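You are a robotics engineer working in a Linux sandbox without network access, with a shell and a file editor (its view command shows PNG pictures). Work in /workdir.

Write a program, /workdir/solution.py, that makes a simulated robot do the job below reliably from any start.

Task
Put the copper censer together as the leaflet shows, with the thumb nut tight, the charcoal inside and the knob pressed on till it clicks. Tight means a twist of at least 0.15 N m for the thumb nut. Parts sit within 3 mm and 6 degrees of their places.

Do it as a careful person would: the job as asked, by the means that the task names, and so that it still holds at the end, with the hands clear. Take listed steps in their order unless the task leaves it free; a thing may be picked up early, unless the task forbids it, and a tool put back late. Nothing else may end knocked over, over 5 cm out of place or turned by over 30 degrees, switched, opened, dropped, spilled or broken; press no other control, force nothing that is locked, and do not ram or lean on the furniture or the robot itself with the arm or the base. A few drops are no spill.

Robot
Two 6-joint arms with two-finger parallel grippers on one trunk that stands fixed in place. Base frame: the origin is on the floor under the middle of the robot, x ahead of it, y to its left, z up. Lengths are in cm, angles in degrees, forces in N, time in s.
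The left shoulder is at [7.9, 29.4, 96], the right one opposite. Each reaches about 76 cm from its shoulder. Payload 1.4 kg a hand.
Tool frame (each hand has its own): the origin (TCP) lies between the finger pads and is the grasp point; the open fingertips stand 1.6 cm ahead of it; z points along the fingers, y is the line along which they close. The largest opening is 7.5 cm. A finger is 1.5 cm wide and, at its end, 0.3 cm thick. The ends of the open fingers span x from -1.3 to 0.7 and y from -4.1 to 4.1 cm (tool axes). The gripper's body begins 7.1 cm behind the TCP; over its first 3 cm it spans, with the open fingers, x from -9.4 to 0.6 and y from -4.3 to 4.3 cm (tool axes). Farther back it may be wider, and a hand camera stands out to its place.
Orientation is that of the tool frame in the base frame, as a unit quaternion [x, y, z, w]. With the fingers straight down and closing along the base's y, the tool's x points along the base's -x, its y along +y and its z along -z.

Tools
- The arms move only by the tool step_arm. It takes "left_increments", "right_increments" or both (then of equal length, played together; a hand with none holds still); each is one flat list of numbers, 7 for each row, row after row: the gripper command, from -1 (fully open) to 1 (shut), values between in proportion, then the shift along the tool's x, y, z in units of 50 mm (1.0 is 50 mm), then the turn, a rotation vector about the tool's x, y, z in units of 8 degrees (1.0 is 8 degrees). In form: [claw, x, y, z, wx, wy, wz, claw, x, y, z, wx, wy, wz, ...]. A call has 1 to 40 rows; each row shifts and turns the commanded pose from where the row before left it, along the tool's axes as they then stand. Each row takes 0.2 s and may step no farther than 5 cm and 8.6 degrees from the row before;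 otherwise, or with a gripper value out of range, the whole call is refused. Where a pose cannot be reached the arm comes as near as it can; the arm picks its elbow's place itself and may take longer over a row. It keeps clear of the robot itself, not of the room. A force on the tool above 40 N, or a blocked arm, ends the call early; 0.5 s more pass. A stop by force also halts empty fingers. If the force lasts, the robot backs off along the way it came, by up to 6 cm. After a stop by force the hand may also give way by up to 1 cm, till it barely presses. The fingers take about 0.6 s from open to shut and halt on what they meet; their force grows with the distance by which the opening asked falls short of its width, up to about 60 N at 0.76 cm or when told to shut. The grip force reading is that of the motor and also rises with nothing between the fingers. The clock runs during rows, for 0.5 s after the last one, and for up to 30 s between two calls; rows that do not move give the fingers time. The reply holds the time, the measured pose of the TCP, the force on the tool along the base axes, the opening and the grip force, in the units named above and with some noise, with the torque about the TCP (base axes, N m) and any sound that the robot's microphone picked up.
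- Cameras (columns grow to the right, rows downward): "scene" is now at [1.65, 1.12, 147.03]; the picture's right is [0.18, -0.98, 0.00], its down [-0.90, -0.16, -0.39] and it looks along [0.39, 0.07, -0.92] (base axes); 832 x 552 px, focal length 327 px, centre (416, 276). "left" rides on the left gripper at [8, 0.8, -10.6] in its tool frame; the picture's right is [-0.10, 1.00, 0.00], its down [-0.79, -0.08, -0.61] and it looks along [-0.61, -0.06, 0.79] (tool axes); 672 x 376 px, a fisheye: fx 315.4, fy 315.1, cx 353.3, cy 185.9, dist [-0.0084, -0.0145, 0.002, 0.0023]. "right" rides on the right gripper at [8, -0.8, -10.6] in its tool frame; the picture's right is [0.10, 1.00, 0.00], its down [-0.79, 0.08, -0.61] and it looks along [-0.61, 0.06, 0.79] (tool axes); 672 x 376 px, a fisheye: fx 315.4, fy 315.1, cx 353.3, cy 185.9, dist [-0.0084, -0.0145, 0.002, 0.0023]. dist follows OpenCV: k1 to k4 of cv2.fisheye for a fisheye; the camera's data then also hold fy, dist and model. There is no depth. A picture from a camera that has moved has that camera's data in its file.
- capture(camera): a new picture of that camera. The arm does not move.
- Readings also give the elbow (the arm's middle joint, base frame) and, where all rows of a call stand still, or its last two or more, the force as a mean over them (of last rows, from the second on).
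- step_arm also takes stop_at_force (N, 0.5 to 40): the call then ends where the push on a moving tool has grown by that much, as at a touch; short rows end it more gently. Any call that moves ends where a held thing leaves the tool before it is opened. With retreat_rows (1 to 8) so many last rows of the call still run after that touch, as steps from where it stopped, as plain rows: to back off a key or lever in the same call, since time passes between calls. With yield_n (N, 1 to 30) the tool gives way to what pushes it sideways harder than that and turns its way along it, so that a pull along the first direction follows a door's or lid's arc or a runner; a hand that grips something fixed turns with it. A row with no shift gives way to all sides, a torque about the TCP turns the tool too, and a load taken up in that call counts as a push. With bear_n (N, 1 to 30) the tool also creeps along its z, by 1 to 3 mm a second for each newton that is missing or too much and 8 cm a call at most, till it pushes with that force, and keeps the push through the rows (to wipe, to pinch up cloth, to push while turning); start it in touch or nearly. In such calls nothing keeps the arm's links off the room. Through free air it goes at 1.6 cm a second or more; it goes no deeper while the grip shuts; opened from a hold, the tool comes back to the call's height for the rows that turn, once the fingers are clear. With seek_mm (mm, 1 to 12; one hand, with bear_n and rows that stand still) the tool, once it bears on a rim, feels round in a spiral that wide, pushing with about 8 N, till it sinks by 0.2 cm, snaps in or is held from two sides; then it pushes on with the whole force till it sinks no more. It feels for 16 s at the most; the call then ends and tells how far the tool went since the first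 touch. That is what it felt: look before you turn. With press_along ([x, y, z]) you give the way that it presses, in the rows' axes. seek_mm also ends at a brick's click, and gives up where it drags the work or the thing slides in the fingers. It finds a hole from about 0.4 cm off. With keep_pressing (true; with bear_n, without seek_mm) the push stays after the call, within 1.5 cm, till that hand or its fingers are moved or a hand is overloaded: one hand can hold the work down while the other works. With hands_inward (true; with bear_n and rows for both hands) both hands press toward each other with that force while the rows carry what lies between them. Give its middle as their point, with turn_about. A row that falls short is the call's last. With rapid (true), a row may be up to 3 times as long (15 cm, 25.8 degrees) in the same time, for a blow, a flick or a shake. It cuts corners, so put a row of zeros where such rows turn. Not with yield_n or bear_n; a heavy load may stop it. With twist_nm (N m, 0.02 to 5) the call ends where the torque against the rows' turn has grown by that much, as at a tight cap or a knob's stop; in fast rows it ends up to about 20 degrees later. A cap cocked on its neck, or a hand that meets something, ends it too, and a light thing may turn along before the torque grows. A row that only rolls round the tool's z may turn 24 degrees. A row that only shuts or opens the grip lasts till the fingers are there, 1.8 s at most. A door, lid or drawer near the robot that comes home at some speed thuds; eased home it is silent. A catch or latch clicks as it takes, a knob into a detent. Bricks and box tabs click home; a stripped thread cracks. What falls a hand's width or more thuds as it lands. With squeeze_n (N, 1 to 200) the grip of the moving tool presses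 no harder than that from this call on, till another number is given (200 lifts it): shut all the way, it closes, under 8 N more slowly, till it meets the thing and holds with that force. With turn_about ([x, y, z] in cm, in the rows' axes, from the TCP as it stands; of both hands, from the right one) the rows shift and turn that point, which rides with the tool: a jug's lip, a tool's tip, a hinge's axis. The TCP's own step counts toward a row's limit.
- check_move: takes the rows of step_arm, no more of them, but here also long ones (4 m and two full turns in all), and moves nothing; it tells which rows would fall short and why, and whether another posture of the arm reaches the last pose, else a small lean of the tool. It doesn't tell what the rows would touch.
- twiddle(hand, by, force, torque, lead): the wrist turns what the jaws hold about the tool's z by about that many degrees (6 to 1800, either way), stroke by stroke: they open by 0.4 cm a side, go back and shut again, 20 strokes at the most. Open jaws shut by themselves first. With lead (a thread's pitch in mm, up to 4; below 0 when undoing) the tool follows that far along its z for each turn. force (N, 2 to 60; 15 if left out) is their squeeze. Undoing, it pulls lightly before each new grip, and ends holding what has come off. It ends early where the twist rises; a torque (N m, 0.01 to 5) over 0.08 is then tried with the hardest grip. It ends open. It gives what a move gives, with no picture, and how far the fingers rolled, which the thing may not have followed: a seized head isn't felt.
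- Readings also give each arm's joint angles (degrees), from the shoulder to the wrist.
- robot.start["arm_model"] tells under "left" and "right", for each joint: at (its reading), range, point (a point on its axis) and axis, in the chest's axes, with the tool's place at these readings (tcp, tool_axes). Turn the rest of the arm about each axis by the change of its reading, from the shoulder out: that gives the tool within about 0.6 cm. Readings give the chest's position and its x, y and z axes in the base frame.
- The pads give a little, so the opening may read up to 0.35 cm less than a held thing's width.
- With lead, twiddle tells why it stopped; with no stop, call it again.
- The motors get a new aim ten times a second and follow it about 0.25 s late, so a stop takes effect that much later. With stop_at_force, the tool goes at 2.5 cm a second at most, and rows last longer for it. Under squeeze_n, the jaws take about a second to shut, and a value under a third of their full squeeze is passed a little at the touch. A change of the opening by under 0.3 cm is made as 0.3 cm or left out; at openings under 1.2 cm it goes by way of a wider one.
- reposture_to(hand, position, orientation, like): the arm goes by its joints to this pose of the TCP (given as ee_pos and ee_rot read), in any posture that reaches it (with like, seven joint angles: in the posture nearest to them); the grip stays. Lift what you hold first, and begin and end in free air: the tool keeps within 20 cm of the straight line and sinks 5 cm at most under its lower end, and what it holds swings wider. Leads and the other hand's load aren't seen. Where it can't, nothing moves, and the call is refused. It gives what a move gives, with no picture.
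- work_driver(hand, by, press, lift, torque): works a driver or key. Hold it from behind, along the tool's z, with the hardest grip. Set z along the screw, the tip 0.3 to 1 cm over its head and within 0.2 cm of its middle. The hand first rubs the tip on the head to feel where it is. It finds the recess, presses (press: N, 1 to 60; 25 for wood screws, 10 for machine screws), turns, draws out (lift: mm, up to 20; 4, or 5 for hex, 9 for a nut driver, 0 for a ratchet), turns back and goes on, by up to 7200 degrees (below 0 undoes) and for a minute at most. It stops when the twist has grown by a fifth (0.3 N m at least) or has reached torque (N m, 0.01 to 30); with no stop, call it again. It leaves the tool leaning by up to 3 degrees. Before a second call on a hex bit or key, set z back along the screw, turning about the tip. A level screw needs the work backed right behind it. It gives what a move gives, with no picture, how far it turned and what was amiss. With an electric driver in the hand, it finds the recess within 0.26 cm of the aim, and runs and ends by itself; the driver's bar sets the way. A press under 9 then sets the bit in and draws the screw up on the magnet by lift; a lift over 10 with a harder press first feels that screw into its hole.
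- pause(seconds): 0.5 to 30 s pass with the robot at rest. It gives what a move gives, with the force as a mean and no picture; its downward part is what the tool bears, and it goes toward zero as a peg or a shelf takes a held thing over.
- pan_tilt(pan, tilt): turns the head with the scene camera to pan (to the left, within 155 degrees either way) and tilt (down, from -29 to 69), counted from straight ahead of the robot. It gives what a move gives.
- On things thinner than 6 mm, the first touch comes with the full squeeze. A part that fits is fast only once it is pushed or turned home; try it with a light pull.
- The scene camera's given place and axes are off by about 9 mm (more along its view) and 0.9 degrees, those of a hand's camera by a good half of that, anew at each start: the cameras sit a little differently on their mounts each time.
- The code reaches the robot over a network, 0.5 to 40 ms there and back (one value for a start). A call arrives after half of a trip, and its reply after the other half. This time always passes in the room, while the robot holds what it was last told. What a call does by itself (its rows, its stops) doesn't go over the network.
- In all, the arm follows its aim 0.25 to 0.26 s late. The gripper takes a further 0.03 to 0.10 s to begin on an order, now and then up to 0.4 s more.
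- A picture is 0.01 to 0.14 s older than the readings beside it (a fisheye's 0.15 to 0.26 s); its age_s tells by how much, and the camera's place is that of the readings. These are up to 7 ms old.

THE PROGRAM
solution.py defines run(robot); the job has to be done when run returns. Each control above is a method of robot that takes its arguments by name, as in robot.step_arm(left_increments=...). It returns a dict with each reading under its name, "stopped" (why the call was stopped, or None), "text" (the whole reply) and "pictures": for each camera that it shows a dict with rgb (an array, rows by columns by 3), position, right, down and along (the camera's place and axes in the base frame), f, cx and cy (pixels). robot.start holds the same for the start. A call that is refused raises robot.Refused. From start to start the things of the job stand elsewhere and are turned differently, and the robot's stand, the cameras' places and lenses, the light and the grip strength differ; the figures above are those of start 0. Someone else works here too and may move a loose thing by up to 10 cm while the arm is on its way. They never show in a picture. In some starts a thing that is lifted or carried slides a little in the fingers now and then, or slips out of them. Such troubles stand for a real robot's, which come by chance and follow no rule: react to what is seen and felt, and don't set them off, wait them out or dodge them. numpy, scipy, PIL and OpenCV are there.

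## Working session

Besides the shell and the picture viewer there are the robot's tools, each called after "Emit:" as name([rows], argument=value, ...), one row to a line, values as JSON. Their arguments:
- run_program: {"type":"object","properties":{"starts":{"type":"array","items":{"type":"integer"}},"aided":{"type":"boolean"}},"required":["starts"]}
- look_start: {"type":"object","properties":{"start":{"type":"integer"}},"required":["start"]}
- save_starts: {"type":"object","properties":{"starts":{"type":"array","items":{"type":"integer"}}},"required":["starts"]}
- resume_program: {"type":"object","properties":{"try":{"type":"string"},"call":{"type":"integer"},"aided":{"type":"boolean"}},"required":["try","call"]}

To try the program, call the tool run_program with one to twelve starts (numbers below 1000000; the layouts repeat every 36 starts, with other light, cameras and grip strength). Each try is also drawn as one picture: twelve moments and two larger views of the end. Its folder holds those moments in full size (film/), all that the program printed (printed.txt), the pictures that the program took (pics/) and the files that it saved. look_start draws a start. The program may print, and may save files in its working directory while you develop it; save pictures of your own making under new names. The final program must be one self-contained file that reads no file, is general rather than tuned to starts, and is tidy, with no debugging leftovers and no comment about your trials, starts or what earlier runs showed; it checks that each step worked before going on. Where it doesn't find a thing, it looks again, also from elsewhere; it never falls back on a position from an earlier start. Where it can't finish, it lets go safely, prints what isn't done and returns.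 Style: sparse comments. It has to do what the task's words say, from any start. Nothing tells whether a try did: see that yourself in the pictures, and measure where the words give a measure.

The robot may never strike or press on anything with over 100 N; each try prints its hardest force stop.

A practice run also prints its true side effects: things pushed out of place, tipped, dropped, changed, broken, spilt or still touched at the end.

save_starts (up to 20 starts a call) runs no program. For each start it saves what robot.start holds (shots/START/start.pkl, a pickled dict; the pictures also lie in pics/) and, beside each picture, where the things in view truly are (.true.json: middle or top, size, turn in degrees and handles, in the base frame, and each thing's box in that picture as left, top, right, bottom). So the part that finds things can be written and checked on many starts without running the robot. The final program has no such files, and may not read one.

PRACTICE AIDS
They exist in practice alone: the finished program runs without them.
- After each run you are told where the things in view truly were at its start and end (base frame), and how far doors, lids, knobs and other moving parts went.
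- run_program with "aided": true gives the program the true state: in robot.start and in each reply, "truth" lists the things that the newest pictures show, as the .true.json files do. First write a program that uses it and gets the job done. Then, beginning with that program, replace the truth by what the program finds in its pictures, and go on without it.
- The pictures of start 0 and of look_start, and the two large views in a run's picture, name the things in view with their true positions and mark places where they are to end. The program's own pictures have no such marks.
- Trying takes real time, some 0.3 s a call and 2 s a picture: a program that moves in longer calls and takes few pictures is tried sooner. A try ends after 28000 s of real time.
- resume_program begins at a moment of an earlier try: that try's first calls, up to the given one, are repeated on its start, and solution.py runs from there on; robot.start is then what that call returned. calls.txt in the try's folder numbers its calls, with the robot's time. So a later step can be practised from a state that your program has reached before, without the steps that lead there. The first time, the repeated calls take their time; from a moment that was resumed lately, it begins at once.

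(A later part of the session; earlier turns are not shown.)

```bash
cd /workdir; cat dev/plan.py dev/vision.py
```

```text
Grip = namedtuple('Grip', 'height opening squeeze width weight lean most_lean release')
GRIPS = {'foot': Grip(5.2, 3.5, 60, 0.55, 8, 15, 45, 0.6),
         'stem': Grip(3.3, 5.0, 60, 2.7, 0.2, 15, 28, 0.6),
         'dish': Grip(0.9, 7.5, 40, 5.55, 0.5, 15, 28, 0.6),
         'bowl': Grip(4.0, 2.6, 60, 0.45, 1.5, 15, 28, 0.6),
         'nut': Grip(1.1, 4.8, 50, 2.6, 0.5, 10, 18, 0.7),
         'pan': Grip(2.6, 7.2, 20, 4.9, 0.8, 15, 28, 0.45),
         'disc': Grip(1.3, 5.4, 10, 3.2, 0.1, 15, 22, 0.4),
         'lid': Grip(4.9, 4.0, 50, 1.6, 1.5, 15, 28, 0.6),
         'knob': Grip(1.3, 4.6, 60, 2.35, 0.1, 10, 20, 0.6)}
PAD, TIP, FAR_TIP = np.array([[0.0, 0.0, 1.0], [0.7, 0.0, 1.6], [-0.2, 0.0, 1.6]])
RIM, RIM_SLOPE, NUT_REACH = 4.5, 11, 49.5
FINGER_BALLS = np.array([[0.3, 0.15, 1.3, 0.35], [0.2, 0.25, 0.2, 0.5], [-1.0, 0.25, 0.0, 0.45], [0.0, 0.5, -1.5, 0.8],
                         [-2.3, 0.5, -1.5, 0.7], [-0.4, 0.9, -3.5, 1.2], [-4.0, 0.9, -3.5, 1.1], [-0.8, 1.4, -6.0, 1.6],
                         [-4.0, 1.4, -6.0, 1.6], [-6.5, 1.4, -6.0, 1.5]])
BODY_BALLS = np.array([[x, y, -8.7, 1.7] for x in (-1.0, -4.4, -7.8) for y in (-2.8, 0, 2.8)]
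                      + [[8.8, 0, -11.6, 3.2], [4.0, 0, -11.5, 2.0], [-4.3, 0, -13.5, 4.0], [-4.3, 0, -20, 4.5]])


def grasp_pose(name, at, yaw, lean, side):
    """The tool's pose to hold a part that stands at `at`; the bowl is pinched by its rim, on the left or right."""
    R = attitude(yaw, lean, -RIM_SLOPE * side)
    return at + UP * GRIPS[name].height + side * RIM * attitude(yaw, 0)[:, 1] - R @ PAD, R


def taking_pose(part, yaw, lean, side):
    """The same for a part as it lies, with the angles in its own axes and the fingertips clear of the table."""
    p, R = (part.axes() @ v for v in grasp_pose(part.name, np.zeros(3), yaw, lean, side))
    tip = part.at[2] + p[2] + min(TIP @ R[2], FAR_TIP @ R[2]) - abs(R[2, 1]) * GRIPS[part.name].opening / 2
    return part.at + p + UP * max(TABLE + 0.1 - tip, 0), R


def least_lean(arm, p):
    """How far the tool has to lean for the arm to reach these points with ease."""
    lean = np.radians(np.arange(0, 61))
    out = np.linalg.norm(p[..., :2] - arm.base, axis=-1)[..., None] + 4.3 * np.cos(lean) - 24.1 * np.sin(lean) - 2
    up = p[..., 2:] + 24.1 * np.cos(lean) + 4.3 * np.sin(lean) - 96
    return (np.hypot(out, up) > 48.6).sum(-1)


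def hand_balls(width, hold=None):
    finger = FINGER_BALLS + [0, width / 2, 0, 0]
    balls = [finger, finger * [1, -1, 1, 1], BODY_BALLS]
    if hold is not None:
        for share in (0.5, 1.0):
            balls.append(np.c_[hold.at + ring(12) @ hold.axes().T * hold.shape.radius * share, np.full(12, 0.1)])
    return np.vstack(balls)


def posts(bodies):
    """Upright cylinders (x, y, radius, top) that enclose the bodies."""
    out = []
    for body in bodies:
        x, y, z = body.middle()
        radius = body.shape.radius + body.spare + np.linalg.norm((body.at - [x, y, z])[:2]) / 2
        out += [[x, y, radius, body.top()]] if body.shape.solid else \
            [[x, y, radius, body.at[2] + SEATS['stem']], [x, y, 0.3 + body.spare, body.top()]]
    return np.array(out).reshape(-1, 4)


def room(p, R, balls, bodies, leaflet):
    """The least gap between the hand and the bodies, the leaflet, the robot's shelf and the table, for one or many poses."""
    c = p[..., None, :] + balls[:, :3] @ np.swapaxes(R, -1, -2)
    gaps = [np.where((c[..., 1] > leaflet[1]) & (c[..., 1] < leaflet[2]),
                     0.92 * (leaflet[0] - c[..., 0]) + 0.39 * (c[..., 2] - TABLE), 99),
            np.hypot(np.maximum(c[..., 0] - 16, 0), np.maximum(np.abs(c[..., 2] - 87) - 4, 0)),
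            np.where(balls[:, 2] < -7, c[..., 2] - TABLE + np.sign(balls[:, 0]), 99)]
    for x, y, radius, top in posts(bodies):
        aside, above = np.hypot(c[..., 0] - x, c[..., 1] - y) - radius, c[..., 2] - top
        gaps.append(np.where((aside > 0) & (above > 0), np.hypot(aside, above), np.maximum(aside, above)))
    return (np.min(gaps, 0) - balls[:, 3]).min(-1)


Route = namedtuple('Route', 'cost arm lean side yaw end_yaw end tilt', defaults=[0])
EXTRA_MOVE, HOPELESS = 25, 1000


class Planner(Bench):
    """Chooses the arm, the grasp and the places on the table."""

    def best_yaw(self, arm, name, at, leans, side, bodies, rise):
        """The cheapest clear heading for holding a part at `at` and up to `rise` above: (cost, yaw), or None."""
        if least_lean(arm, grasp_pose(name, at + UP * rise, arm.heading(at), leans[0], side)[0]) > max(*leans, 0) + 2:
            return None
        options, balls = [], hand_balls(GRIPS[name].opening)
        for twist in (0, 12, -12, 25, -25, 40, -40, 60, -60, 85, -85)[7 * (min(leans) < -10):]:
            poses = [grasp_pose(name, at, arm.heading(at) + twist, lean, side) for lean in leans]
            gap = min(room(p + UP * [[0], [5]], R, balls, bodies, self.bounds[2]).min() for p, R in poses)
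            if gap > 0.3:
                options.append((0.3 * abs(twist) + 20 * max(1.5 - gap, 0), twist, poses))
            if gap > 1.5 and min(leans) >= 0:
                break
        for cost, twist, poses in sorted(options, key=lambda option: option[0]):
            if all(arm.reaches(p, R, rise) for p, R in poses):
                return cost, arm.heading(at) + twist
        return None

    def route(self, part, start, end, bodies):
        """The best way for one hand to take a part from `start` to `end`, on the table or on the censer; or None."""
        grip, best, on_censer = GRIPS[part.name], None, end[2] > TABLE + 1
        most = grip.most_lean + self.leeway if on_censer else 47 + self.leeway // 2
        rise = max(ROD - SEATS[part.name], 0) + 1.5 if on_censer else 2.0
        for lean in [*range(grip.lean, most, 4), most]:
            cost = lean + 0.08 * max(lean - 23, 0) ** 2
            for arm in self.arms:
                if part.name == 'nut' and on_censer and np.linalg.norm(end[:2] - arm.base) > NUT_REACH + self.leeway / 10:
                    continue
                for side in (1, -1) if part.name == 'bowl' else (0,):
                    if best and best.cost < cost:
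                        return best
                    first = self.best_yaw(arm, part.name, start, [lean], side, bodies, 2.0)
                    last = first and self.best_yaw(arm, part.name, end, [lean], side,
                                                   [body for body in bodies if not (on_censer and body.fitted)], rise)
                    if last and (not best or cost + first[0] + 2 * last[0] < best.cost):
                        best = Route(cost + first[0] + 2 * last[0], arm, lean, side, first[1], last[1], end)
        return best

    def spots(self, part, bodies):
        """Places on the table for a part, and their gaps to each of the bodies."""
        front, (low, high), leaflet = self.bounds
        radius = part.shape.radius
        xs, ys = np.arange(max(front + radius + 1.5, 30), 64, 1.0), np.arange(low + radius, high - radius, 1.0)
        spots = np.stack(np.meshgrid(xs, ys, [TABLE]), -1).reshape(-1, 3)
        spots = spots[spots[:, 0] + radius + 3 < leaflet[0]]
        gaps = [np.linalg.norm((spots - body.at)[:, :2], axis=1) - radius - body.shape.radius - body.spare * (not body.fitted)
                for body in bodies]
        return spots, np.array(gaps).reshape(len(bodies), len(spots))

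    def free_place(self, arm, part, leans, side):
        """The roomiest place where the hand can hold the part at each of these leans, with its heading; or None."""
        others = self.others(part)
        spots, gaps = self.spots(part, others)
        cost = 3 * np.maximum(least_lean(arm, spots + UP * 9) - max(min(leans), 0), 0) - np.minimum(gaps.min(0), 9)
        cost += 0.1 * np.abs(np.linalg.norm(spots[:, :2] - arm.base, axis=1) - 41) + 0.05 * np.linalg.norm(spots - part.at, axis=1)
        cost[gaps.min(0) < 1.5] = np.inf
        for _ in range(40):
            if np.isinf(cost.min(initial=np.inf)):
                break
            spot = spots[cost.argmin()]
            way = self.best_yaw(arm, part.name, spot, leans, side, others, 2.0)
            if way:
                return spot, way[1]
            cost[np.linalg.norm(spots - spot, axis=1) < 2.5] = np.inf
        return None

    def staging(self, part, site, now, then):
        """A route to a place from where one hand can take the part on to the censer, costed with that; or None."""
        grip, seat, best = GRIPS[part.name], site + UP * SEATS[part.name], None
        spots, gaps = self.spots(part, now + then)
        leans, taking, giving = (np.array([least_lean(arm, at + UP * (grip.height + 4)) for arm in self.arms])
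                                 for at in (spots, part.at[None], seat[None]))
        onward, gap = np.maximum(leans, giving).min(0), gaps.min(0)
        cost = np.maximum(np.maximum(leans, taking).min(0), grip.lean) + np.maximum(onward, grip.lean)
        cost = cost + 4 * np.maximum(6 - gap, 0) + 2 * np.maximum(16 - np.linalg.norm(spots - site, axis=1), 0)
        cost += 0.1 * np.linalg.norm(spots - part.at, axis=1)
        cost[(gap < 1.8) | (onward > grip.most_lean + self.leeway)] = np.inf
        for _ in range(15):
            if cost.min(initial=np.inf) > (best.cost - EXTRA_MOVE - 8 if best else HOPELESS):
                break
            k = cost.argmin()
            last = self.route(part, spots[k], seat, then)
            first = last and self.route(part, part.at, spots[k], now)
            total = first and first.cost + last.cost + 4 * max(6 - gap[k], 0) + EXTRA_MOVE
            if first and (not best or total < best.cost):
                best = first._replace(cost=total)
            cost[np.linalg.norm(spots - spots[k], axis=1) < 3] = np.inf
        return best

    def next_move(self, part, site, bodies):
        """The route straight to the censer, or to a better place first; None if there is neither."""
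        direct = self.route(part, part.at, site + UP * SEATS[part.name], bodies)
        if direct and direct.cost < 75:
            return direct
        return min(filter(None, [direct, self.staging(part, site, bodies, bodies)]), key=lambda r: r.cost, default=None)

    def unblocking_move(self, part, site):
        """A loose part that keeps this one from the censer, with the route that takes it away; or None."""
        for other in sorted(self.others(part), key=lambda other: np.linalg.norm(other.at - part.at)):
            route = not other.fitted and self.next_move(part, site, [body for body in self.others(part) if body is not other])
            if route:
                kept_clear = [Part(part.name, np.r_[at[:2], TABLE], spare=3) for at in (part.at, route.end)]
                away = self.staging(other, site, self.others(other), self.others(other) + kept_clear)
                if away:
                    return other, away
        return None

    def at_turn(self, part, site):
        """What will stand on the table when it is this part's turn; the censer with room to spare."""
        earlier = list(SEATS)[:list(SEATS).index(part.name)]
        stack = [Part(name, site + UP * SEATS[name], fitted=True, spare=1.2) for name in earlier]
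        return stack + [other for other in self.others(part) if other.name not in earlier]

    def clearing_moves(self, site):
        """The moves that bring the foot to the site and leave no part barred by the growing censer, with their cost."""
        foot, cost, moves = self.parts['foot'], 0, []
        before = {part: part.at for part in self.standing()}
        loose = [part for part in self.standing() if not part.fitted]
        barring = [part for part in loose if np.linalg.norm(part.at - site) < foot.shape.radius + part.shape.radius + 1.2]
        for part in barring + [foot] + [part for part in loose if part not in barring]:
            then = self.at_turn(part, site)
            if part is foot:
                if np.linalg.norm(site - foot.at) < 1:
                    continue
                route = self.route(foot, foot.at, site, self.others(foot))
                cost += EXTRA_MOVE
            else:
                route = part not in barring and self.next_move(part, site, then)
                if route:
                    cost += route.cost
                    continue
                route = self.staging(part, site, self.others(part), then)
            cost += route.cost if route else HOPELESS * (1 + (part is foot or part in barring))
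            if route:
                moves.append((part, route))
                part.at = route.end
        for part, at in before.items():
            part.at = at
        return cost, moves

    def choose_site(self):
        """Where to build: the likeliest places are each thought through to the end of the job."""
        foot = self.parts['foot']
        spots, gaps = self.spots(foot, self.others(foot))
        spots, gaps = np.vstack([foot.at, spots]), np.c_[np.full(len(gaps), 9), gaps]
        far = np.array([np.linalg.norm(spots[:, :2] - arm.base, axis=1) for arm in self.arms])
        strain = 4 * np.maximum(36 - far.min(0), 0) + 5 * np.maximum(far.min(0) - 44, 0)
        strain[far.min(0) > NUT_REACH - 1.5] += HOPELESS
        promise = strain + 2 * np.clip(far.max(0) - 46, 0, 20) + (40 * (gaps < 1.2) + 1.5 * np.clip(4 - gaps, 0, 3)).sum(0)
        promise[0] = strain[0] - 100
        best = (np.inf, foot.at)
        for _ in range(14):
            k = promise.argmin()
            best = min(best, (strain[k] + self.clearing_moves(spots[k])[0], spots[k]), key=lambda b: b[0])
            promise[np.linalg.norm(spots - spots[k], axis=1) < 3] = np.inf
        return best[1]


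class Camera:
    """A picture with the place of the camera that took it."""

    def __init__(self, shot):
        self.rgb = np.asarray(shot['rgb'], np.float32)
        self.size = np.array(self.rgb.shape[1::-1])
        self.at = np.array(shot['position'], float)
        self.R = Rotation.from_matrix(np.array([shot['right'], shot['down'], shot['along']]).T).as_matrix()
        self.f = np.array([shot['f'], shot.get('fy', shot['f'])])
        self.centre = np.array([shot['cx'], shot['cy']])
        self.dist = np.array(shot['dist']) if shot.get('model') == 'fisheye' else None

    def bend(self, angle):
        return angle * (1 + sum(k * angle ** (2 * i + 2) for i, k in enumerate(self.dist)))

    def project(self, points):
        c = (points - self.at) @ self.R
        if self.dist is None:
            return c[..., :2] / np.maximum(c[..., 2:], 1e-3) * self.f + self.centre
        r = np.maximum(np.hypot(c[..., :1], c[..., 1:2]), 1e-9)
        return c[..., :2] / r * self.bend(np.minimum(np.arctan2(r, c[..., 2:]), 1.5)) * self.f + self.centre

    def rays(self, pixels):
        m = (pixels - self.centre) / self.f
        if self.dist is None:
            return unit(np.concatenate([m, np.ones_like(m[..., :1])], -1)) @ self.R.T
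        r = np.maximum(np.linalg.norm(m, axis=-1, keepdims=True), 1e-9)
        angle = r.copy()
        for _ in range(6):
            angle += r - self.bend(angle)
        return np.concatenate([m / r * np.sin(angle), np.cos(angle)], -1) @ self.R.T

    def sees(self, pixels, margin=3):
        inside = np.all((pixels >= margin) & (pixels < self.size - margin), -1)
        if self.dist is not None:
            inside &= np.linalg.norm((pixels - self.centre) / self.f, axis=-1) < 1.03
        return inside


def sample(image, pixels):
    pixels = pixels.astype(np.float32)
    return cv2.remap(image, pixels[..., 0], pixels[..., 1], cv2.INTER_LINEAR, borderMode=cv2.BORDER_REPLICATE)


class Shape:
    """A solid of revolution. Each piece is a material with its profile (r, z), run with the solid on the left."""

    def __init__(self, *pieces, creases=(), solid=True, mark=None):
        a, b, stuff, joined = [], [], [], []
        for material, profile in pieces:
            profile = np.array(profile, float).reshape(-1, 2)
            a += list(profile[:-1])
            b += list(profile[1:])
            stuff += [material] * (len(profile) - 1)
            joined += [True] * (len(profile) - 2) + [False]
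        self.solid, self.mark, self.creases = solid, mark, np.array(creases, float).reshape(-1, 2)
        self.a, self.b, self.stuff = np.array(a), np.array(b), np.array(stuff)
        self.run = unit(self.b - self.a)
        self.normal = np.c_[self.run[:, 1], -self.run[:, 0]]
        self.radius, self.height = np.maximum(self.a, self.b).max(0)
        self.corners = [i for i in np.flatnonzero(joined) if self.run[i] @ self.normal[i + 1] > 0]

    def depth(self, up):
        """How far the shape reaches below the middle of its underside when its axis stands along `up`."""
        return (np.r_[self.a, self.b] @ [np.hypot(up[0], up[1]), -up[2]]).max()

    def hit(self, eye, rays):
        """Distance along each ray to the surface and the piece of the profile that it meets; in the shape's frame."""
        d = rays[:, None, :]
        nr, nz = self.normal.T
        c = (self.normal * self.a).sum(1)
        g0, g1 = c - nz * eye[2], -nz * d[..., 2]
        A = nr ** 2 * (d[..., 0] ** 2 + d[..., 1] ** 2) - g1 ** 2
        B = nr ** 2 * (d[..., 0] * eye[0] + d[..., 1] * eye[1]) - g0 * g1
        C = nr ** 2 * (eye[0] ** 2 + eye[1] ** 2) - g0 ** 2
        square = np.where(np.abs(nr) < 1e-6, 0, B * B - A * C)
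        root = np.sqrt(np.maximum(square, 0))
        best = np.full(A.shape, np.inf)
        for sign in (-1, 1):
            t = (-B + sign * root) / np.where(np.abs(A) < 1e-12, 1e-12, A)
            r = np.hypot(eye[0] + t * d[..., 0], eye[1] + t * d[..., 1]) - self.a[:, 0]
            z = eye[2] + t * d[..., 2] - self.a[:, 1]
            along = r * self.run[:, 0] + z * self.run[:, 1]
            on = (square >= 0) & (t > 0) & (np.abs(r * nr + z * nz) < 1e-4)
            on &= (along >= 0) & (along <= np.linalg.norm(self.b - self.a, axis=1))
            best = np.where(on, np.minimum(best, t), best)
        return best.min(1), best.argmin(1)

    def edges(self, eye, gap):
        """Points where an edge may show, with tangent, outward way, piece of the profile and whether it is a crease."""
        rho, phi0 = max(np.hypot(eye[0], eye[1]), 1e-6), np.arctan2(eye[1], eye[0])
        nr, nz = self.normal.T
        level = nr * self.a[:, 0] - nz * (eye[2] - self.a[:, 1])
        out = []

        def add(r, z, phi, n, circle, i, crease):
            c, s, o = np.cos(phi + phi0), np.sin(phi + phi0), np.ones_like(phi)
            tangent = [-s, c, 0 * o] if circle else [self.run[i, 0] * c, self.run[i, 0] * s, self.run[i, 1] * o]
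            out.append(np.c_[r * c, r * s, z * o, *tangent, n[0] * c, n[0] * s, n[1] * o, i * o, crease * o])

        def around(r):
            n = max(12, int(2 * np.pi * r / gap))
            return (np.arange(n) + 0.5) * 2 * np.pi / n

        for i in self.corners:
            phi = around(self.b[i, 0])
            phi = phi[(nr[i] * rho * np.cos(phi) > level[i]) != (nr[i + 1] * rho * np.cos(phi) > level[i + 1])]
            add(*self.b[i], phi, self.normal[i] + self.normal[i + 1], True, i, False)
        for i in np.flatnonzero((nr > 0.05) & (np.abs(level) < nr * rho)):
            n = int(np.linalg.norm(self.b[i] - self.a[i]) / gap + 0.5)
            r, z = (self.a[i] + (np.arange(n)[:, None] + 0.5) / max(n, 1) * (self.b[i] - self.a[i])).T
            for sign in (-1, 1):
                add(r, z, np.full(n, sign * np.arccos(level[i] / (nr[i] * rho))), self.normal[i], False, i, False)
        for r, z in self.creases:
            add(r, z, around(max(r, 0.6)), (-1, 0), True, np.linalg.norm(self.b - (r, z), axis=1).argmin(), True)
        out = np.vstack(out)
        return out[:, :3], out[:, 3:6], out[:, 6:9], out[:, 9].astype(int), out[:, 10] > 0


class Body:
    """A shape standing at `at` (the middle of its underside), with its axis along `up`."""

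    def __init__(self, shape, at, up=UP):
        self.shape, self.at, self.up = shape, np.array(at, float), unit(np.array(up, float))

    def axes(self):
        x = unit(np.cross([0.0, 1.0, 0.0] if abs(self.up[1]) < 0.9 else UP, self.up))
        return np.c_[x, np.cross(self.up, x), self.up]

    def point(self, height):
        return self.at + height * self.up

    def middle(self):
        return self.point(self.shape.height / 2)

    def top(self):
        return self.at[2] + self.shape.depth(-self.up)

    def tilt(self):
        return np.degrees(np.arctan2(np.hypot(self.up[0], self.up[1]), self.up[2]))

    def heading(self):
        """The heading of a hand that leans as the body does."""
        return np.degrees(np.arctan2(-self.up[1], -self.up[0]))

    def moved(self, R, shift):
        return Body(self.shape, R @ self.at + shift, R @ self.up)

    def hit(self, eye, rays):
        R = self.axes()
        return self.shape.hit((eye - self.at) @ R, rays @ R)

    def overlaps(self, other, eye):
        ways = [body.middle() - eye for body in (self, other)]
        sizes = [np.hypot(body.shape.radius, body.shape.height / 2) for body in (self, other)]
        spread = sum(np.arcsin(min(size / np.linalg.norm(way), 1)) for size, way in zip(sizes, ways))
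        return unit(ways[0]) @ unit(ways[1]) > np.cos(spread)

    def outline(self, cam, others=(), gap=2.5):
        """Visible edge points: in space, in the picture, their outward normals there, materials, and creases."""
        R = self.axes()
        pixel = np.linalg.norm(self.middle() - cam.at) / cam.f[0]
        X, tangent, way, piece, crease = self.shape.edges((cam.at - self.at) @ R, gap * pixel)
        X, tangent, way = X @ R.T + self.at, tangent @ R.T, way @ R.T
        far = np.linalg.norm(X - cam.at, axis=1)
        out = unit(np.cross(tangent, X - cam.at))
        out *= np.where((out * way).sum(1) < 0, -1, 1)[:, None]
        keep = self.hit(cam.at, unit(X - cam.at + out * 0.004 * ~crease[:, None]))[0] > far - 0.12
        behind, what = self.hit(cam.at, unit(X + 1.5 * pixel * out - cam.at))
        stuff = self.shape.stuff[piece]
        keep &= crease | np.isinf(behind) | (self.shape.stuff[what] != stuff)
        for other in filter(lambda other: self.overlaps(other, cam.at), others):
            for step in (-2, 2):
                behind, what = other.hit(cam.at, unit(X + step * pixel * out - cam.at))
                keep &= behind > far
                if step > 0:
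                    keep &= crease | np.isinf(behind) | (other.shape.stuff[what] != stuff)
        uv = cam.project(X)
        along = unit(cam.project(X + 0.01 * tangent) - uv + 1e-12)
        normal = np.c_[along[:, 1], -along[:, 0]]
        normal *= np.sign(((cam.project(X + 0.01 * out) - uv) * normal).sum(1))[:, None]
        keep &= cam.sees(uv)
        return X[keep], uv[keep], normal[keep], stuff[keep], crease[keep]


def resting(shape, place, yaw, tilt):
    """A tipped shape that touches the table, with its middle over a place."""
    up = tipping(yaw, tilt) @ UP
    return Body(shape, np.r_[place[:2] - up[:2] * shape.height / 2, TABLE + shape.depth(up)], up)
```

```bash
cd /workdir; cat dev/fingers.py dev/dbg.py dev/x3.py dev/x5.py dev/ed.py; cat ov2.sh ov.sh seg.sh; cat dev/plantest.py; cat dev/lib.py
```

```text
FINGER = np.array([[0.86, 0.18, 1.3], [0.86, 0.62, -1.3], [0.86, 2.35, -5.6],
                   [-0.14, 0.0, 1.25], [-2.64, 0.0, -1.3], [-7.04, 0.1, -5.6]])


def finger_corners(side, width):
    """The outer edge on the camera's side, then the inner edge on the far side; from the tip up, in tool axes."""
    return (FINGER + [0, width / 2, 0]) * [1, side, 1]


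def find_mount(cam, p, R, width):
    """How far the camera sits from its stated place (tool axes), from the fingers' outline; with the contrast found."""
    points, normals = [], []
    for side in (1, -1):
        v = finger_corners(side, width) @ R.T + p
        middle = cam.project(v[[1, 4]]).mean(0)
        for a, b in ((v[0], v[1]), (v[1], (v[1] + v[2]) / 2), (v[3] * 0.7 + v[4] * 0.3, v[4])):
            line = a + np.linspace(0.05, 0.95, 10)[:, None] * (b - a)
            across = unit(cam.project(b) - cam.project(a))[::-1] * [1, -1]
            points.append(line)
            normals.append(np.tile(across * np.sign(across @ (cam.project(line[5]) - middle)), (10, 1)))
    points, normals = np.vstack(points), np.vstack(normals)
    grey = cv2.GaussianBlur(cam.rgb.mean(2), (0, 0), 0.6)
    best, score = np.zeros(3), 0.0
    for step, n, band in ((0.15, 10, 3.0), (0.05, 7, 1.5), (0.02, 5, 1.0)):
        k = np.arange(-n, n + 1) * step
        shifts = best + np.stack(np.meshgrid(k, k, k), -1).reshape(-1, 3)
        uv = cam.project(points - (shifts @ R.T)[:, None])
        inner, outer = sample(grey, uv - band * normals), sample(grey, uv + band * normals)
        contrast = ((outer - inner) / (outer + inner + 10)).mean(1)
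        best, score = shifts[contrast.argmax()], max(score, contrast.max())
    return best, score


def finger_mask(cam, p, R, width):
    mask = np.zeros(cam.rgb.shape[:2], np.uint8)
    u = np.linspace(0, 1, 8)[:, None]
    for side in (1, -1):
        v = finger_corners(side, width)
        v = np.vstack([v, v[:3] * [1, 0, 1] + [0, side * width / 2, 0]]).reshape(3, 3, 3)
        for a, b in zip(u[:-1], u[1:]):
            for k, stretch in ((0, 1.0), (1, 1.3)):
                piece = np.vstack([v[:, k] + stretch * t * (v[:, k + 1] - v[:, k]) for t in (a, b)])
                cv2.fillConvexPoly(mask, cv2.convexHull(np.int32(cam.project(piece @ R.T + p).round())), 1)
    y = np.linspace(-1, 1, 15) * (width / 2 + 3)
    body = np.r_[np.c_[0.7 + 0 * y, y, -6.2 + 0 * y], np.c_[0.7 + 0 * y, -y, -14 + 0 * y]]
    cv2.fillPoly(mask, [np.int32(cam.project(body @ R.T + p))], 1)
    return cv2.dilate(mask, cv2.getStructuringElement(cv2.MORPH_ELLIPSE, (7, 7))).astype(np.float32)

import pickle, time
np.set_printoptions(precision=2, suppress=True, linewidth=200)
LOG = []
TRUTH = {}
_call = Link.call
def _logged(self, control, **k):
    r = _call(self, control, **k)
    LOG.append(dict(n=len(LOG)+1, control=control, args=k, reply={a: b for a, b in r.items() if a != 'pictures'},
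                    arms={a.name: dict(q=a.q.copy(), aim=a.aim.copy(), p=a.p.copy(), R=a.R.copy(), w=a.width, sag=a.sag.copy()) for a in self.arms}))
    extra = {a: b for a, b in r.items() if a not in self.robot.start and a not in ('taken', 'truth', 'pictures', 'text', 'stopped') and 'allow a turn' not in a and 'mean force' not in a and a != 'stops so far' and not a.startswith('stopped in')}
    if r.get('stopped') or extra: dbg('  !', control, r.get('stopped'), extra)
    if r.get('truth'):
        TRUTH.clear(); TRUTH.update(truth(r))
    return r
Link.call = _logged
def savelog(): pickle.dump(LOG, open('log.pkl', 'wb'))
def truth(r): return {t['name'].split()[-1]: t for t in r['truth']}
_F = open('dbg.txt', 'w')
def dbg(*a): print(len(LOG), *a, file=_F, flush=True)
def true_at(n): t = TRUTH[n]; return np.r_[t['centre'][:2], t['foot_top_z'][0]]
def dbg_look(bench, arm, cam, seen):
    bodies = list(seen) + ([arm.held()] if arm.load else [])
    LOG[-1]['look'] = dict(at=cam.at, R=cam.R, grey=arm.grey, p=arm.p, Rt=arm.R, w=arm.width, load=arm.load and arm.load.name,
        bodies={q.name: (q.at.copy(), q.up.copy()) for q in bench.standing()}, held=arm.load and (arm.held().at, arm.held().up), seen=[q.name for q in seen])
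    msg = ''
    if arm.load and arm.load.name in TRUTH:
        n = arm.load.name; b = arm.held(); t = TRUTH[n]
        e = b.point(b.shape.height/2) - t['centre']
        msg = f"held {n} at {b.at} up {np.degrees(b.up[:2])} tilt {np.degrees(np.arccos(min(b.up[2],1))):.1f}/{t['tilt']} err {e}"
        if n != 'foot' and 'foot' in TRUTH: msg += f" rel-foot est {b.at[:2]-bench.parts['foot'].at[:2]} err {e[:2]-(bench.parts['foot'].at-true_at('foot'))[:2]}"
    dbg('LOOK', arm.name, 'p', arm.p, 'shift', arm.shift, 'twist', np.degrees(arm.twist), ' '.join(f"{q.name}{(q.at-true_at(q.name))[:2]}" if q.name in TRUTH else q.name for q in seen), msg)
    im = (255*(cam.rgb/255)**.75).astype(np.uint8); im = cv2.resize(im, None, fx=2, fy=2, interpolation=cv2.INTER_CUBIC)
    allb = bench.standing() + bodies[len(seen):]
    for b in allb:
        if unit(b.at-cam.at) @ cam.R[:, 2] < .4: continue
        col = (255, 0, 255) if b not in bench.standing() else (0, 255, 255) if b in seen else (255, 0, 0)
        for u in b.outline(cam, [o for o in allb if o is not b], 4)[1]:
            cv2.circle(im, tuple(int(v*16) for v in u*2+.5), 14, col, -1, cv2.LINE_AA, 4)
    cv2.imwrite(f'look{len(LOG):03d}.jpg', im[::-1, ::-1, ::-1], [cv2.IMWRITE_JPEG_QUALITY, 88])
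def checkpoint(B):
    d = dict(B={k: v for k, v in B.__dict__.items() if k not in ('link', 'arms', 'parts')},
             parts={n: {k: v for k, v in p.__dict__.items() if k != 'shape'} for n, p in B.parts.items()},
             arms=[{k: (v.name if k == 'load' and v else (v.at, v.up) if k == 'hold' and v else v) for k, v in a.__dict__.items() if k not in ('link', 'view')} for a in B.arms])
    pickle.dump(d, open(f'ckpt{len(LOG):03d}.pkl', 'wb')); dbg('CHECKPOINT')
def restore(robot):
    import base64
    d = pickle.loads(base64.b64decode(CKPT)); B = Builder.__new__(Builder); B.__dict__.update(d['B'])
    L = B.link = Link.__new__(Link); L.robot, L.state, L.heard = robot, robot.start, ''
    B.parts = {}
    for n, v in d['parts'].items(): B.parts[n] = Part(n, v['at']); B.parts[n].__dict__.update(v)
    B.arms = L.arms = []
    for v in d['arms']:
        a = Arm.__new__(Arm); a.__dict__.update(v); a.link = L; B.arms.append(a)
        if a.load: a.load = B.parts[a.load]; a.hold = Body(a.load.shape, *a.hold)
    LOG.extend([{}]*CKPT_N)
    return B
def tell(n, base):
    if n not in TRUTH or base not in TRUTH: return ''
    t, b = TRUTH[n], TRUTH[base]
    return f"TRUE {n} off {np.subtract(t['centre'][:2], b['centre'][:2]).round(2)} z {t['centre'][2] - SHAPES[n].height / 2 - TABLE - SEATS[n]:.2f} tilt {t['tilt']} rel {(t['yaw'] - b['yaw']) % 360:.0f} base yaw {b['yaw']:.0f}"

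def run(robot):
    B = Builder(robot); t0 = time.time()
    try:
        for what, *step in B.steps():
            dbg('STEP', what, round(time.time() - t0), round(time.process_time()))
            B.persist(*step)
        for arm in B.arms: B.park(arm)
        B.scene(); dbg('DONE', round(time.time() - t0), round(time.process_time()))
    except Trouble as e: print('TROUBLE', what, e); dbg('TROUBLE', e)
    finally: savelog()

def run(robot):
    B = Builder(robot); t0 = time.time(); normal = dict(STAGES)
    k = int(abs(robot.start['right_ee_pos'][0]) * 100) % 2
    try:
        B.persist(B.get_bearings)
        B.persist(B.place_foot)
        for name in ('nut', 'stem', 'dish', 'knob', 'bowl', 'pan', 'disc'):
            part = B.parts[name]
            try:
                for goal in LIES[name]:
                    dbg('STEP tip', name, goal, round(time.time() - t0))
                    STAGES.clear(); STAGES.update({0: (200, 15), 90: (100, 6), 180: (200, 15), goal: (0, 15 if goal == 180 else 6)})
                    for _ in range(2):
                        route = B.turning_route(part)
                        if not route: raise Trouble('no route')
                        B.shift_part(part, route); part.fallen = True
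                        B.lies_seen(route.arm, part)
                        if abs(abs(route.tilt) - goal) < 20: break
                    keep = resting(part.shape, part.middle(), part.heading(), goal)
                    for arm in B.arms: B.park(arm)
                    B.scene()
                    B.inspect(part)
                    dbg('INSPECTED', name, part.tilt(), part.middle() - TRUTH[name]['centre'], TRUTH[name])
                    if abs(part.tilt() - TRUTH[name]['tilt']) > 20 and abs(goal - TRUTH[name]['tilt']) < 20: part.at, part.up = keep.at, keep.up
                STAGES.clear(); STAGES.update(normal)
                dbg('STEP right', name, round(time.time() - t0))
                B.set_upright(part)
                dbg('RIGHTED', name, TRUTH[name]['tilt'])
            except Trouble as e:
                dbg('RETRY', e); STAGES.clear(); STAGES.update(normal)
                try: B.recover()
                except Trouble as e: dbg('RETRY2', e)
        for arm in B.arms: B.park(arm)
        B.scene()
    except Trouble as e: print('TROUBLE', e); dbg('TROUBLE', e)
    finally: savelog()
def sub(f,a,b):
    f='/workdir/dev/'+f+'.py'; s=open(f).read(); assert s.count(a)==1,(f,s.count(a),a); open(f,'w').write(s.replace(a,b))
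def between(f,a,b,new):
    f='/workdir/dev/'+f+'.py'; s=open(f).read(); assert s.count(a)==1,(f,a); i=s.index(a); j=s.index(b,i+1) if b else len(s); open(f,'w').write(s[:i]+new+s[j:])
#!/bin/bash
for d in runs/$1*; do echo "== $d"; grep -e STEP -e RETRY -e TROUBLE -e DONE -e '!' $d/dbg.txt | grep -v -e snap -e 'left the tool; the commanded pose is now the measured one {}' | awk '/STEP/{s=s" "$1; next} {print}END{print "steps at" s}' | cut -c1-130; done
#!/bin/bash
for d in runs/$1*; do echo "== $d"; grep -e STEP -e RETRY -e TROUBLE -e DONE -e SITS -e TIGHT -e '!' $d/dbg.txt | sed -e 's/np.float64//g' -e 's/ rel [0-9]* base.*//' | awk '/STEP/{s=s" "$1; next} {print}END{print "steps at" s}' | cut -c1-${2:-170}; done
#!/bin/bash
# seg.sh RUN from to [width]
awk -v a=$2 -v b=$3 '$1>=a && $1<=b' runs/$1/dbg.txt | grep -v -e ' nudge' -e ' dip ' -e ' search' -e '  at ' -e ' lift ' -e '   fit' -e 'still' -e CHECKP | sed -e 's/shift.*held/held/' -e 's/ shift \[.*//' -e 's/np.float64//g' -e 's/; the commanded pose.*//' | cut -c1-${4:-190}
exec(open('/workdir/dev/lib.py').read())
for _f in ('hands','right','task'): exec(compile(open(f'/workdir/dev/{_f}.py').read(), _f+'.py', 'exec'))
import time
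from multiprocessing import Pool
class FakeRobot:
    def __init__(s,st): s.start=pickle.load(open(f'/workdir/shots/{st}/start.pkl','rb'))
class Sim(Builder):
    def pick(self,p,r):
        f=lambda y,at: f"/{y-r.arm.heading(at):.0f}" if abs(y-r.arm.heading(at))>1 else ''
        self.out.append(f"{p.name}:{r.arm.name[0]}{r.lean}{f(r.yaw,p.at)}"+('' if r.end[2]>TABLE+1 else '>')+('!'*(self.leeway//5)))
        p.at=r.end+np.r_[self.rng.normal(0,.2,2),0]*(r.end[2]<TABLE+1)*self.noisy
    def put_down(self,*a): pass
def setup(st,seed=0):
    B=Sim(FakeRobot(st)); T=truth_of(st); B.rng=rng=np.random.default_rng(seed*100+st); B.out=[]; B.noisy=k=seed>0
    g=np.r_[rng.normal(0,.7,2),0]*k
    B.parts={n:Part(n,T[n]+g+np.r_[rng.normal(0,.2,2),0]*k) for n in T}
    for a in B.arms: a.twist=np.radians(rng.normal(0,2,3))*k; a.shift=rng.normal(0,.4,3)*k
    fr=min(p.at[0]-p.shape.radius for p in B.parts.values()); lf=None
    for c in ['scene','left','right']:
        for x in json.load(open(f'/workdir/shots/{st}/pics/000_{c}.true.json'))['things']:
            if x['name']=='leaflet': lf=x['centre']
    leaf=(lf[0]-10.6,lf[1]-24,lf[1]+24) if lf else (max(max(p.at[0]+p.shape.radius for p in B.parts.values())+3,fr+28),-25,25)
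    B.bounds=(fr-1,(min(p.at[1]-p.shape.radius for p in B.parts.values()),max(p.at[1]+p.shape.radius for p in B.parts.values())),leaf)
    return B,fr,lf
def one(job):
    st,seed=job; t=time.time(); B,fr,lf=setup(st,seed); rng=B.rng
    try:
        B.place_foot(); site=B.seat('foot'); B.out.insert(0,f"{site[:2].round()} d{min(np.linalg.norm(site[:2]-a.base) for a in B.arms):.0f}")
        moved=rng.choice(list(SEATS)[1:]) if seed>1 else None
        for n in list(SEATS)[1:]:
            p=B.parts[n]
            if n==moved:
                for _ in range(100):
                    at=p.at+np.r_[unit(rng.normal(0,1,2))*rng.uniform(4,10),0]
                    if at[0]>fr+p.shape.radius and at[0]+p.shape.radius+2<B.bounds[2][0] and min(np.linalg.norm(at[:2]-a.base) for a in B.arms)<63 and all(np.linalg.norm((o.at-at)[:2])>o.shape.radius+p.shape.radius+1.5 for o in B.others(p)): p.at=at; B.out.append(f'(moved to {at[:2].round()})'); break
            B.fetch(n); p.fitted=True; p.at=B.seat(n)
            if n=='nut' and seed:
                d=np.r_[rng.normal(0,1,2),0]
                for q in B.groups()[0]: q.at=q.at+d
    except Trouble as e: B.out.append('FAIL '+str(e))
    return f"{st}.{seed} "+' '.join(B.out)+f' {time.time()-t:.0f}s'
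if __name__=='__main__':
    seeds=[int(a) for a in sys.argv[1].split(',')]
    for r in Pool(2).imap(one,[(st,s) for s in seeds for st in [int(a) for a in sys.argv[2:]] or range(36)]): print(r,flush=True)
import os, sys, json, glob, pickle
from PIL import Image
for _f in ('motion','vision','shapes','sight','fingers','survey','seats','bench','plan'):
    if os.path.exists(f'/workdir/dev/{_f}.py'): exec(compile(open(f'/workdir/dev/{_f}.py').read(), _f+'.py', 'exec'))
np.set_printoptions(precision=2, suppress=True, linewidth=170)
def shot(f):
    s=json.load(open(f[:-4]+'.json')); s['rgb']=np.array(Image.open(f).convert('RGB')); return s
def truth_of(st):
    th={}
    for c in ['scene','left','right']:
        for t in json.load(open(f'/workdir/shots/{st%36}/pics/000_{c}.true.json'))['things']: th[t['name'].split()[-1]]=t
    return {k:np.r_[t['centre'][:2],74.] for k,t in th.items() if k!='leaflet'}
def zoom(cam,bodies,size=330,pad=8,rot=True,gamma=.7,pts=None,box=None):
    O=[b.outline(cam,[o for o in bodies if o is not b]) for b in bodies]
    uv=np.vstack([o[1] for o in O]+[np.zeros((0,2))])
    if box is None:
        if not len(uv): return np.zeros((size,size,3),np.uint8)
        c=(uv.min(0)+uv.max(0))/2; h=(uv.max(0)-uv.min(0)).max()/2+pad
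    else: c,h=np.array(box[:2]),box[2]
    s=size/2/h*(-1 if rot and cam.dist is not None else 1)
    M=np.array([[s,0,size/2-s*c[0]],[0,s,size/2-s*c[1]]])
    im=(255*(np.clip(cv2.warpAffine(cam.rgb,M,(size,size),flags=cv2.INTER_CUBIC),0,255)/255)**gamma).astype(np.uint8)
    for P,col in ((uv,(0,255,255)),(pts,(255,0,0))):
        if P is not None:
            for p in P@M[:,:2].T+M[:,2]: cv2.circle(im,tuple(int(v*16) for v in p),14,col,-1,cv2.LINE_AA,4)
    return im
def sheet(ims,cols,out='/workdir/pics/m1.png'):
    ims=list(ims)
    while len(ims)%cols: ims.append(np.zeros_like(ims[0]))
    Image.fromarray(np.vstack([np.hstack(ims[i:i+cols]) for i in range(0,len(ims),cols)])).save(out)
def label(im,t): cv2.putText(im,t,(3,13),0,.45,(255,255,0),1,cv2.LINE_AA); return im
def shots(run):
    log=pickle.load(open(f'/workdir/runs/{run}/log.pkl','rb'))
    fs=sorted((f for f in glob.glob(f'/workdir/runs/{run}/pics/*.png') if '/000_' not in f),key=lambda f:int(f.split('/')[-1].split('_')[0]))
    L=[l for l in log if isinstance(l,dict) and l['control']=='capture']
    assert len(fs)==len(L),(len(fs),len(L))
    for f,l in zip(fs,L):
        l['file']=f; l['cam']=l['args']['camera']
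        l['T']={t['name'].split()[-1]:np.r_[t['centre'][:2],t['foot_top_z'][0]] for t in l['reply'].get('truth',[]) if t['name']!='leaflet'}
    return L
CAL=[f'008_start{i}' for i in (3,7,10,17,25,31)]
def prep(f,grey=None):
    cam=Camera(shot(f)); cam.grey=table_colour(cam) if grey is None else grey
    cam.looks=materials(cam,cam.grey); cam.hidden=np.zeros(cam.rgb.shape[:2],np.float32); return cam
def trust(offset, weight, reach): return weight / (1 + (offset / (0.22 * reach)) ** 2) ** 2
def camfit(cam,B,sched=(8,6,4,3,2,2)):
    '''true camera pose from bodies at their true places'''
    for reach in sched:
        H=np.diag([1/9]*3+[1/.1**2]*3); g=np.zeros(6); n=0;ss=0
        for b in B:
            X,nr,off,w,_=match(cam,b,[o for o in B if o is not b],reach)
            if len(X)<5: continue
            G=pull(cam,X,nr); J=-np.c_[G,np.cross(X-cam.at,G)]; w=trust(off,w,reach)
            H+=J.T@(J*w[:,None]); g+=J.T@(w*off); n+=w.sum(); ss+=(w*off**2).sum()
        d=np.linalg.solve(H,g); cam.at=cam.at+d[:3]; cam.R=turn(d[3:])@cam.R
    return n,(ss/max(n,1))**.5,np.sqrt(np.diag(np.linalg.inv(H)))*.5
def camstart(cam,B):
    P=[];U=[];W=[]
    for b in B:
        m=b.point(b.shape.height/2); far=np.linalg.norm(m-cam.at)
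        if not cam.sees(cam.project(m),10): continue
        sc,nb=search(cam,b,.6+.1*far,scales=(.93,1,1.07))
        if sc>.5: P.append(m);U.append(cam.project(nb.point(b.shape.height/2)));W.append(sc)
    if not P: return 0
    from scipy.optimize import least_squares
    at,R=cam.at.copy(),cam.R.copy(); P=np.array(P);U=np.array(U)
    def f(x):
        cam.at=at+x[:3]; cam.R=turn(x[3:])@R
        return np.r_[(cam.project(P)-U).ravel()/2,x[:3]/1.0,x[3:]/.06]
    f(least_squares(f,np.zeros(6),loss='soft_l1').x); return len(P)
def dbg(*a): pass
def dbg_look(*a): pass
def replay(run):
    """logged looks of a run: (entry, cam, standing parts, held body, truth)"""
    log=pickle.load(open(f'/workdir/runs/{run}/log.pkl','rb'))
    fs=sorted((f for f in glob.glob(f'/workdir/runs/{run}/pics/*.png') if '/000_' not in f),key=lambda f:int(f.split('/')[-1].split('_')[0]))
    L=[l for l in log if l and l['control']=='capture']
    assert len(fs)==len(L),(len(fs),len(L))
    for f,l in zip(fs,L): l['file']=f; l['T']={t['name'].split()[-1]:t for t in l['reply'].get('truth',[])}
    return L
def load_look(l):
    k=l['look']; cam=prep(l['file'],k['grey']); cam.at,cam.R=k['at'],k['R']
    cam.hidden=finger_mask(cam,k['p'],k['Rt'],k['w'])
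    P={}
    for n,(at,up) in k['bodies'].items(): P[n]=Part(n,at); P[n].up=up
    return cam,P,(Body(SHAPES[k['load']],*k['held']) if k['load'] else None)
```

```bash
cd /workdir; cat dev/t26.py; cat dev/t20.py; ls runs | tail -30; grep -n -e 'search' runs/033_start159/dbg.txt | sed -n 1,5p; awk '$1>=40 && $1<=110' runs/033_start159/dbg.txt | grep -e 'search bowl' -e PICK -e STEP
```

```text
exec(open('/workdir/dev/t21.py').read().split("if __name__")[0])
from multiprocessing import Pool
import time
def one(job):
    run,l,first=job; cam=prep(l['file']); T=l['T']; out=[]
    B={n:Body(SHAPES[n],np.r_[t['centre'][:2],TABLE]) for n,t in T.items() if n in SHAPES}
    if first:
        known=[]
        for n in BY_SIZE:
            sc,at=find_on_table(cam,[Body(SHAPES[n],TABLE*UP)],known)
            if at is not None: known.append(Body(SHAPES[n],at))
            if at is None or n not in B or np.linalg.norm(at-B[n].at)>2.6 or sc<.75: out.append(f'{n}:{sc:.2f}/{at is not None and n in B and np.linalg.norm(at-B[n].at).round(1)}')
        return run[-3:]+' '+' '.join(out) if out else ''
    for n,t in T.items():
        if n in LIES and 20<t['tilt'] and not (n in REVERSIBLE and t['tilt']>170):
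            part=Part(n,TABLE*UP); known=[b for k,b in B.items() if k!=n]; t0=time.time()
            r=[(*find_on_table(cam,[b:=resting(part.shape,part.at,y,tl)],known),b) for y,tl in lies(part)]
            f=lambda x: f"{x[0]:.2f}/{x[1] is not None and np.linalg.norm((x[1]+x[2].middle()-x[2].at-t['centre'])[:2]).round(1)}"
            m=max(r,key=lambda x:x[0])
            out.append(f"{run[-3:]}:{l['n']} {n}{t['tilt']} up {f(r[0])} best {f(m)} {m[2].tilt():.0f} {time.time()-t0:.0f}s")
    return '\n'.join(out)
J=[]
for run in sorted(os.path.basename(r) for r in glob.glob('/workdir/runs/03[1-9]_*')):
    S=[l for l in replay(run) if l['args']['camera']=='scene']
    if 'first' in sys.argv: J.append((run,S[0],True))
    elif run[:3]>='034' or run in ('033_start159',): J+=[(run,l,False) for l in S[1:8]]
for r in Pool(2).imap(one,J):
    if r: print(r)
exec(open('/workdir/dev/plantest.py').read().split("if __name__")[0])
def two(job):
    st,seed=job; B,fr,lf=setup(st,seed); rng=B.rng; out=[]
    B.place_foot(); site=B.seat('foot')
    for n in list(SEATS)[1:]:
        p=B.parts[n]
        if n in LIES and rng.random()<.5:
            at0=p.at.copy(); tilt=rng.choice(LIES[n])
            for _ in range(100):
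                at=at0+np.r_[rng.normal(0,3,2),0]
                if at[0]>fr+p.shape.radius and all(np.linalg.norm((o.at-at)[:2])>o.shape.radius+p.shape.radius+1 for o in B.others(p)): break
            b=resting(p.shape,at,rng.uniform(0,360),tilt); p.at,p.up=b.at,b.up; t=time.time(); s=f'{n}{tilt}@{min(np.linalg.norm(at[:2]-a.base) for a in B.arms):.0f}'
            for k in range(6):
                if p.tilt()<1: break
                r=B.turning_route(p)
                if not r: s+=' FAIL'; p.at,p.up=at0,UP; break
                s+=f' {r.arm.name[0]}{r.lean}>{r.lean+r.tilt}({r.tilt})'
                b=resting(p.shape,r.end,r.end_yaw+rng.normal(0,3),90*round(r.tilt/90)); p.at,p.up=b.at,b.up
            else: s+=' LOOP'; p.at,p.up=at0,UP
            out.append(s+f' {time.time()-t:.0f}s')
        try: B.fetch(n)
        except Trouble as e: out.append('NOFETCH '+n)
        p.fitted=True; p.at=B.seat(n)
    return f'{st}.{seed} '+' | '.join(out)
if __name__=='__main__':
    for r in Pool(2).imap(two,[(st,int(sys.argv[1])) for st in [int(a) for a in sys.argv[2:]] or range(36)]): print(r,flush=True)
031_start124
031_start128
031_start139
032_start152
032_start156
032_start159
032_start162
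032_start163
032_start165
032_start166
032_start167
032_start168
032_start170
032_start171
032_start172
033_start156
033_start159
033_start165
033_start166
033_start168
033_start172
033_start179
033_start187
033_start190
033_start209
033_start211
033_start213
034_start217
034_start219
034_start234
13:7    search foot 0.93 [1.25 0.16 0.99] 4.5
14:7    search stem 0.92 [ 2.3   0.62 -0.43] 4.5
15:7    search dish None [0. 0. 0.] 4.5
16:7    search bowl 1.0 [ 1.91  0.28 -0.59] 4.5
17:7    search nut 0.95 [ 2.39 -0.3  -0.31] 4.5
43 STEP put the stem on the rod 62 10
43 PICK stem (15, 0, np.float64(1.6618033650053994), np.float64(-43.20205974188464), array([39.48, -1.47, 76.4 ])) left
46    search bowl 0.03 [-1.26 -0.65  0.32] 1.9
50    search bowl 0.0 [ 1.25 -0.36  0.62] 1.5
53    search bowl 0.01 [ 0.22 -0.72  0.79] 1.4
57    search bowl 0.0 [ 0.48 -1.28  1.23] 1.4
99 STEP put the ash dish on the rod 135 13
99 PICK dish (15, 0, np.float64(-28.38506576232928), np.float64(-43.207272770358614), array([39.45, -1.45, 80.4 ])) left
102    search bowl 0.03 [ 0.3  -1.99  0.3 ] 1.6
105    search bowl 0.08 [-0.65 -0.99 -1.54] 1.4
108    search bowl 0.11 [-0.52 -1.03 -1.4 ] 1.4
```

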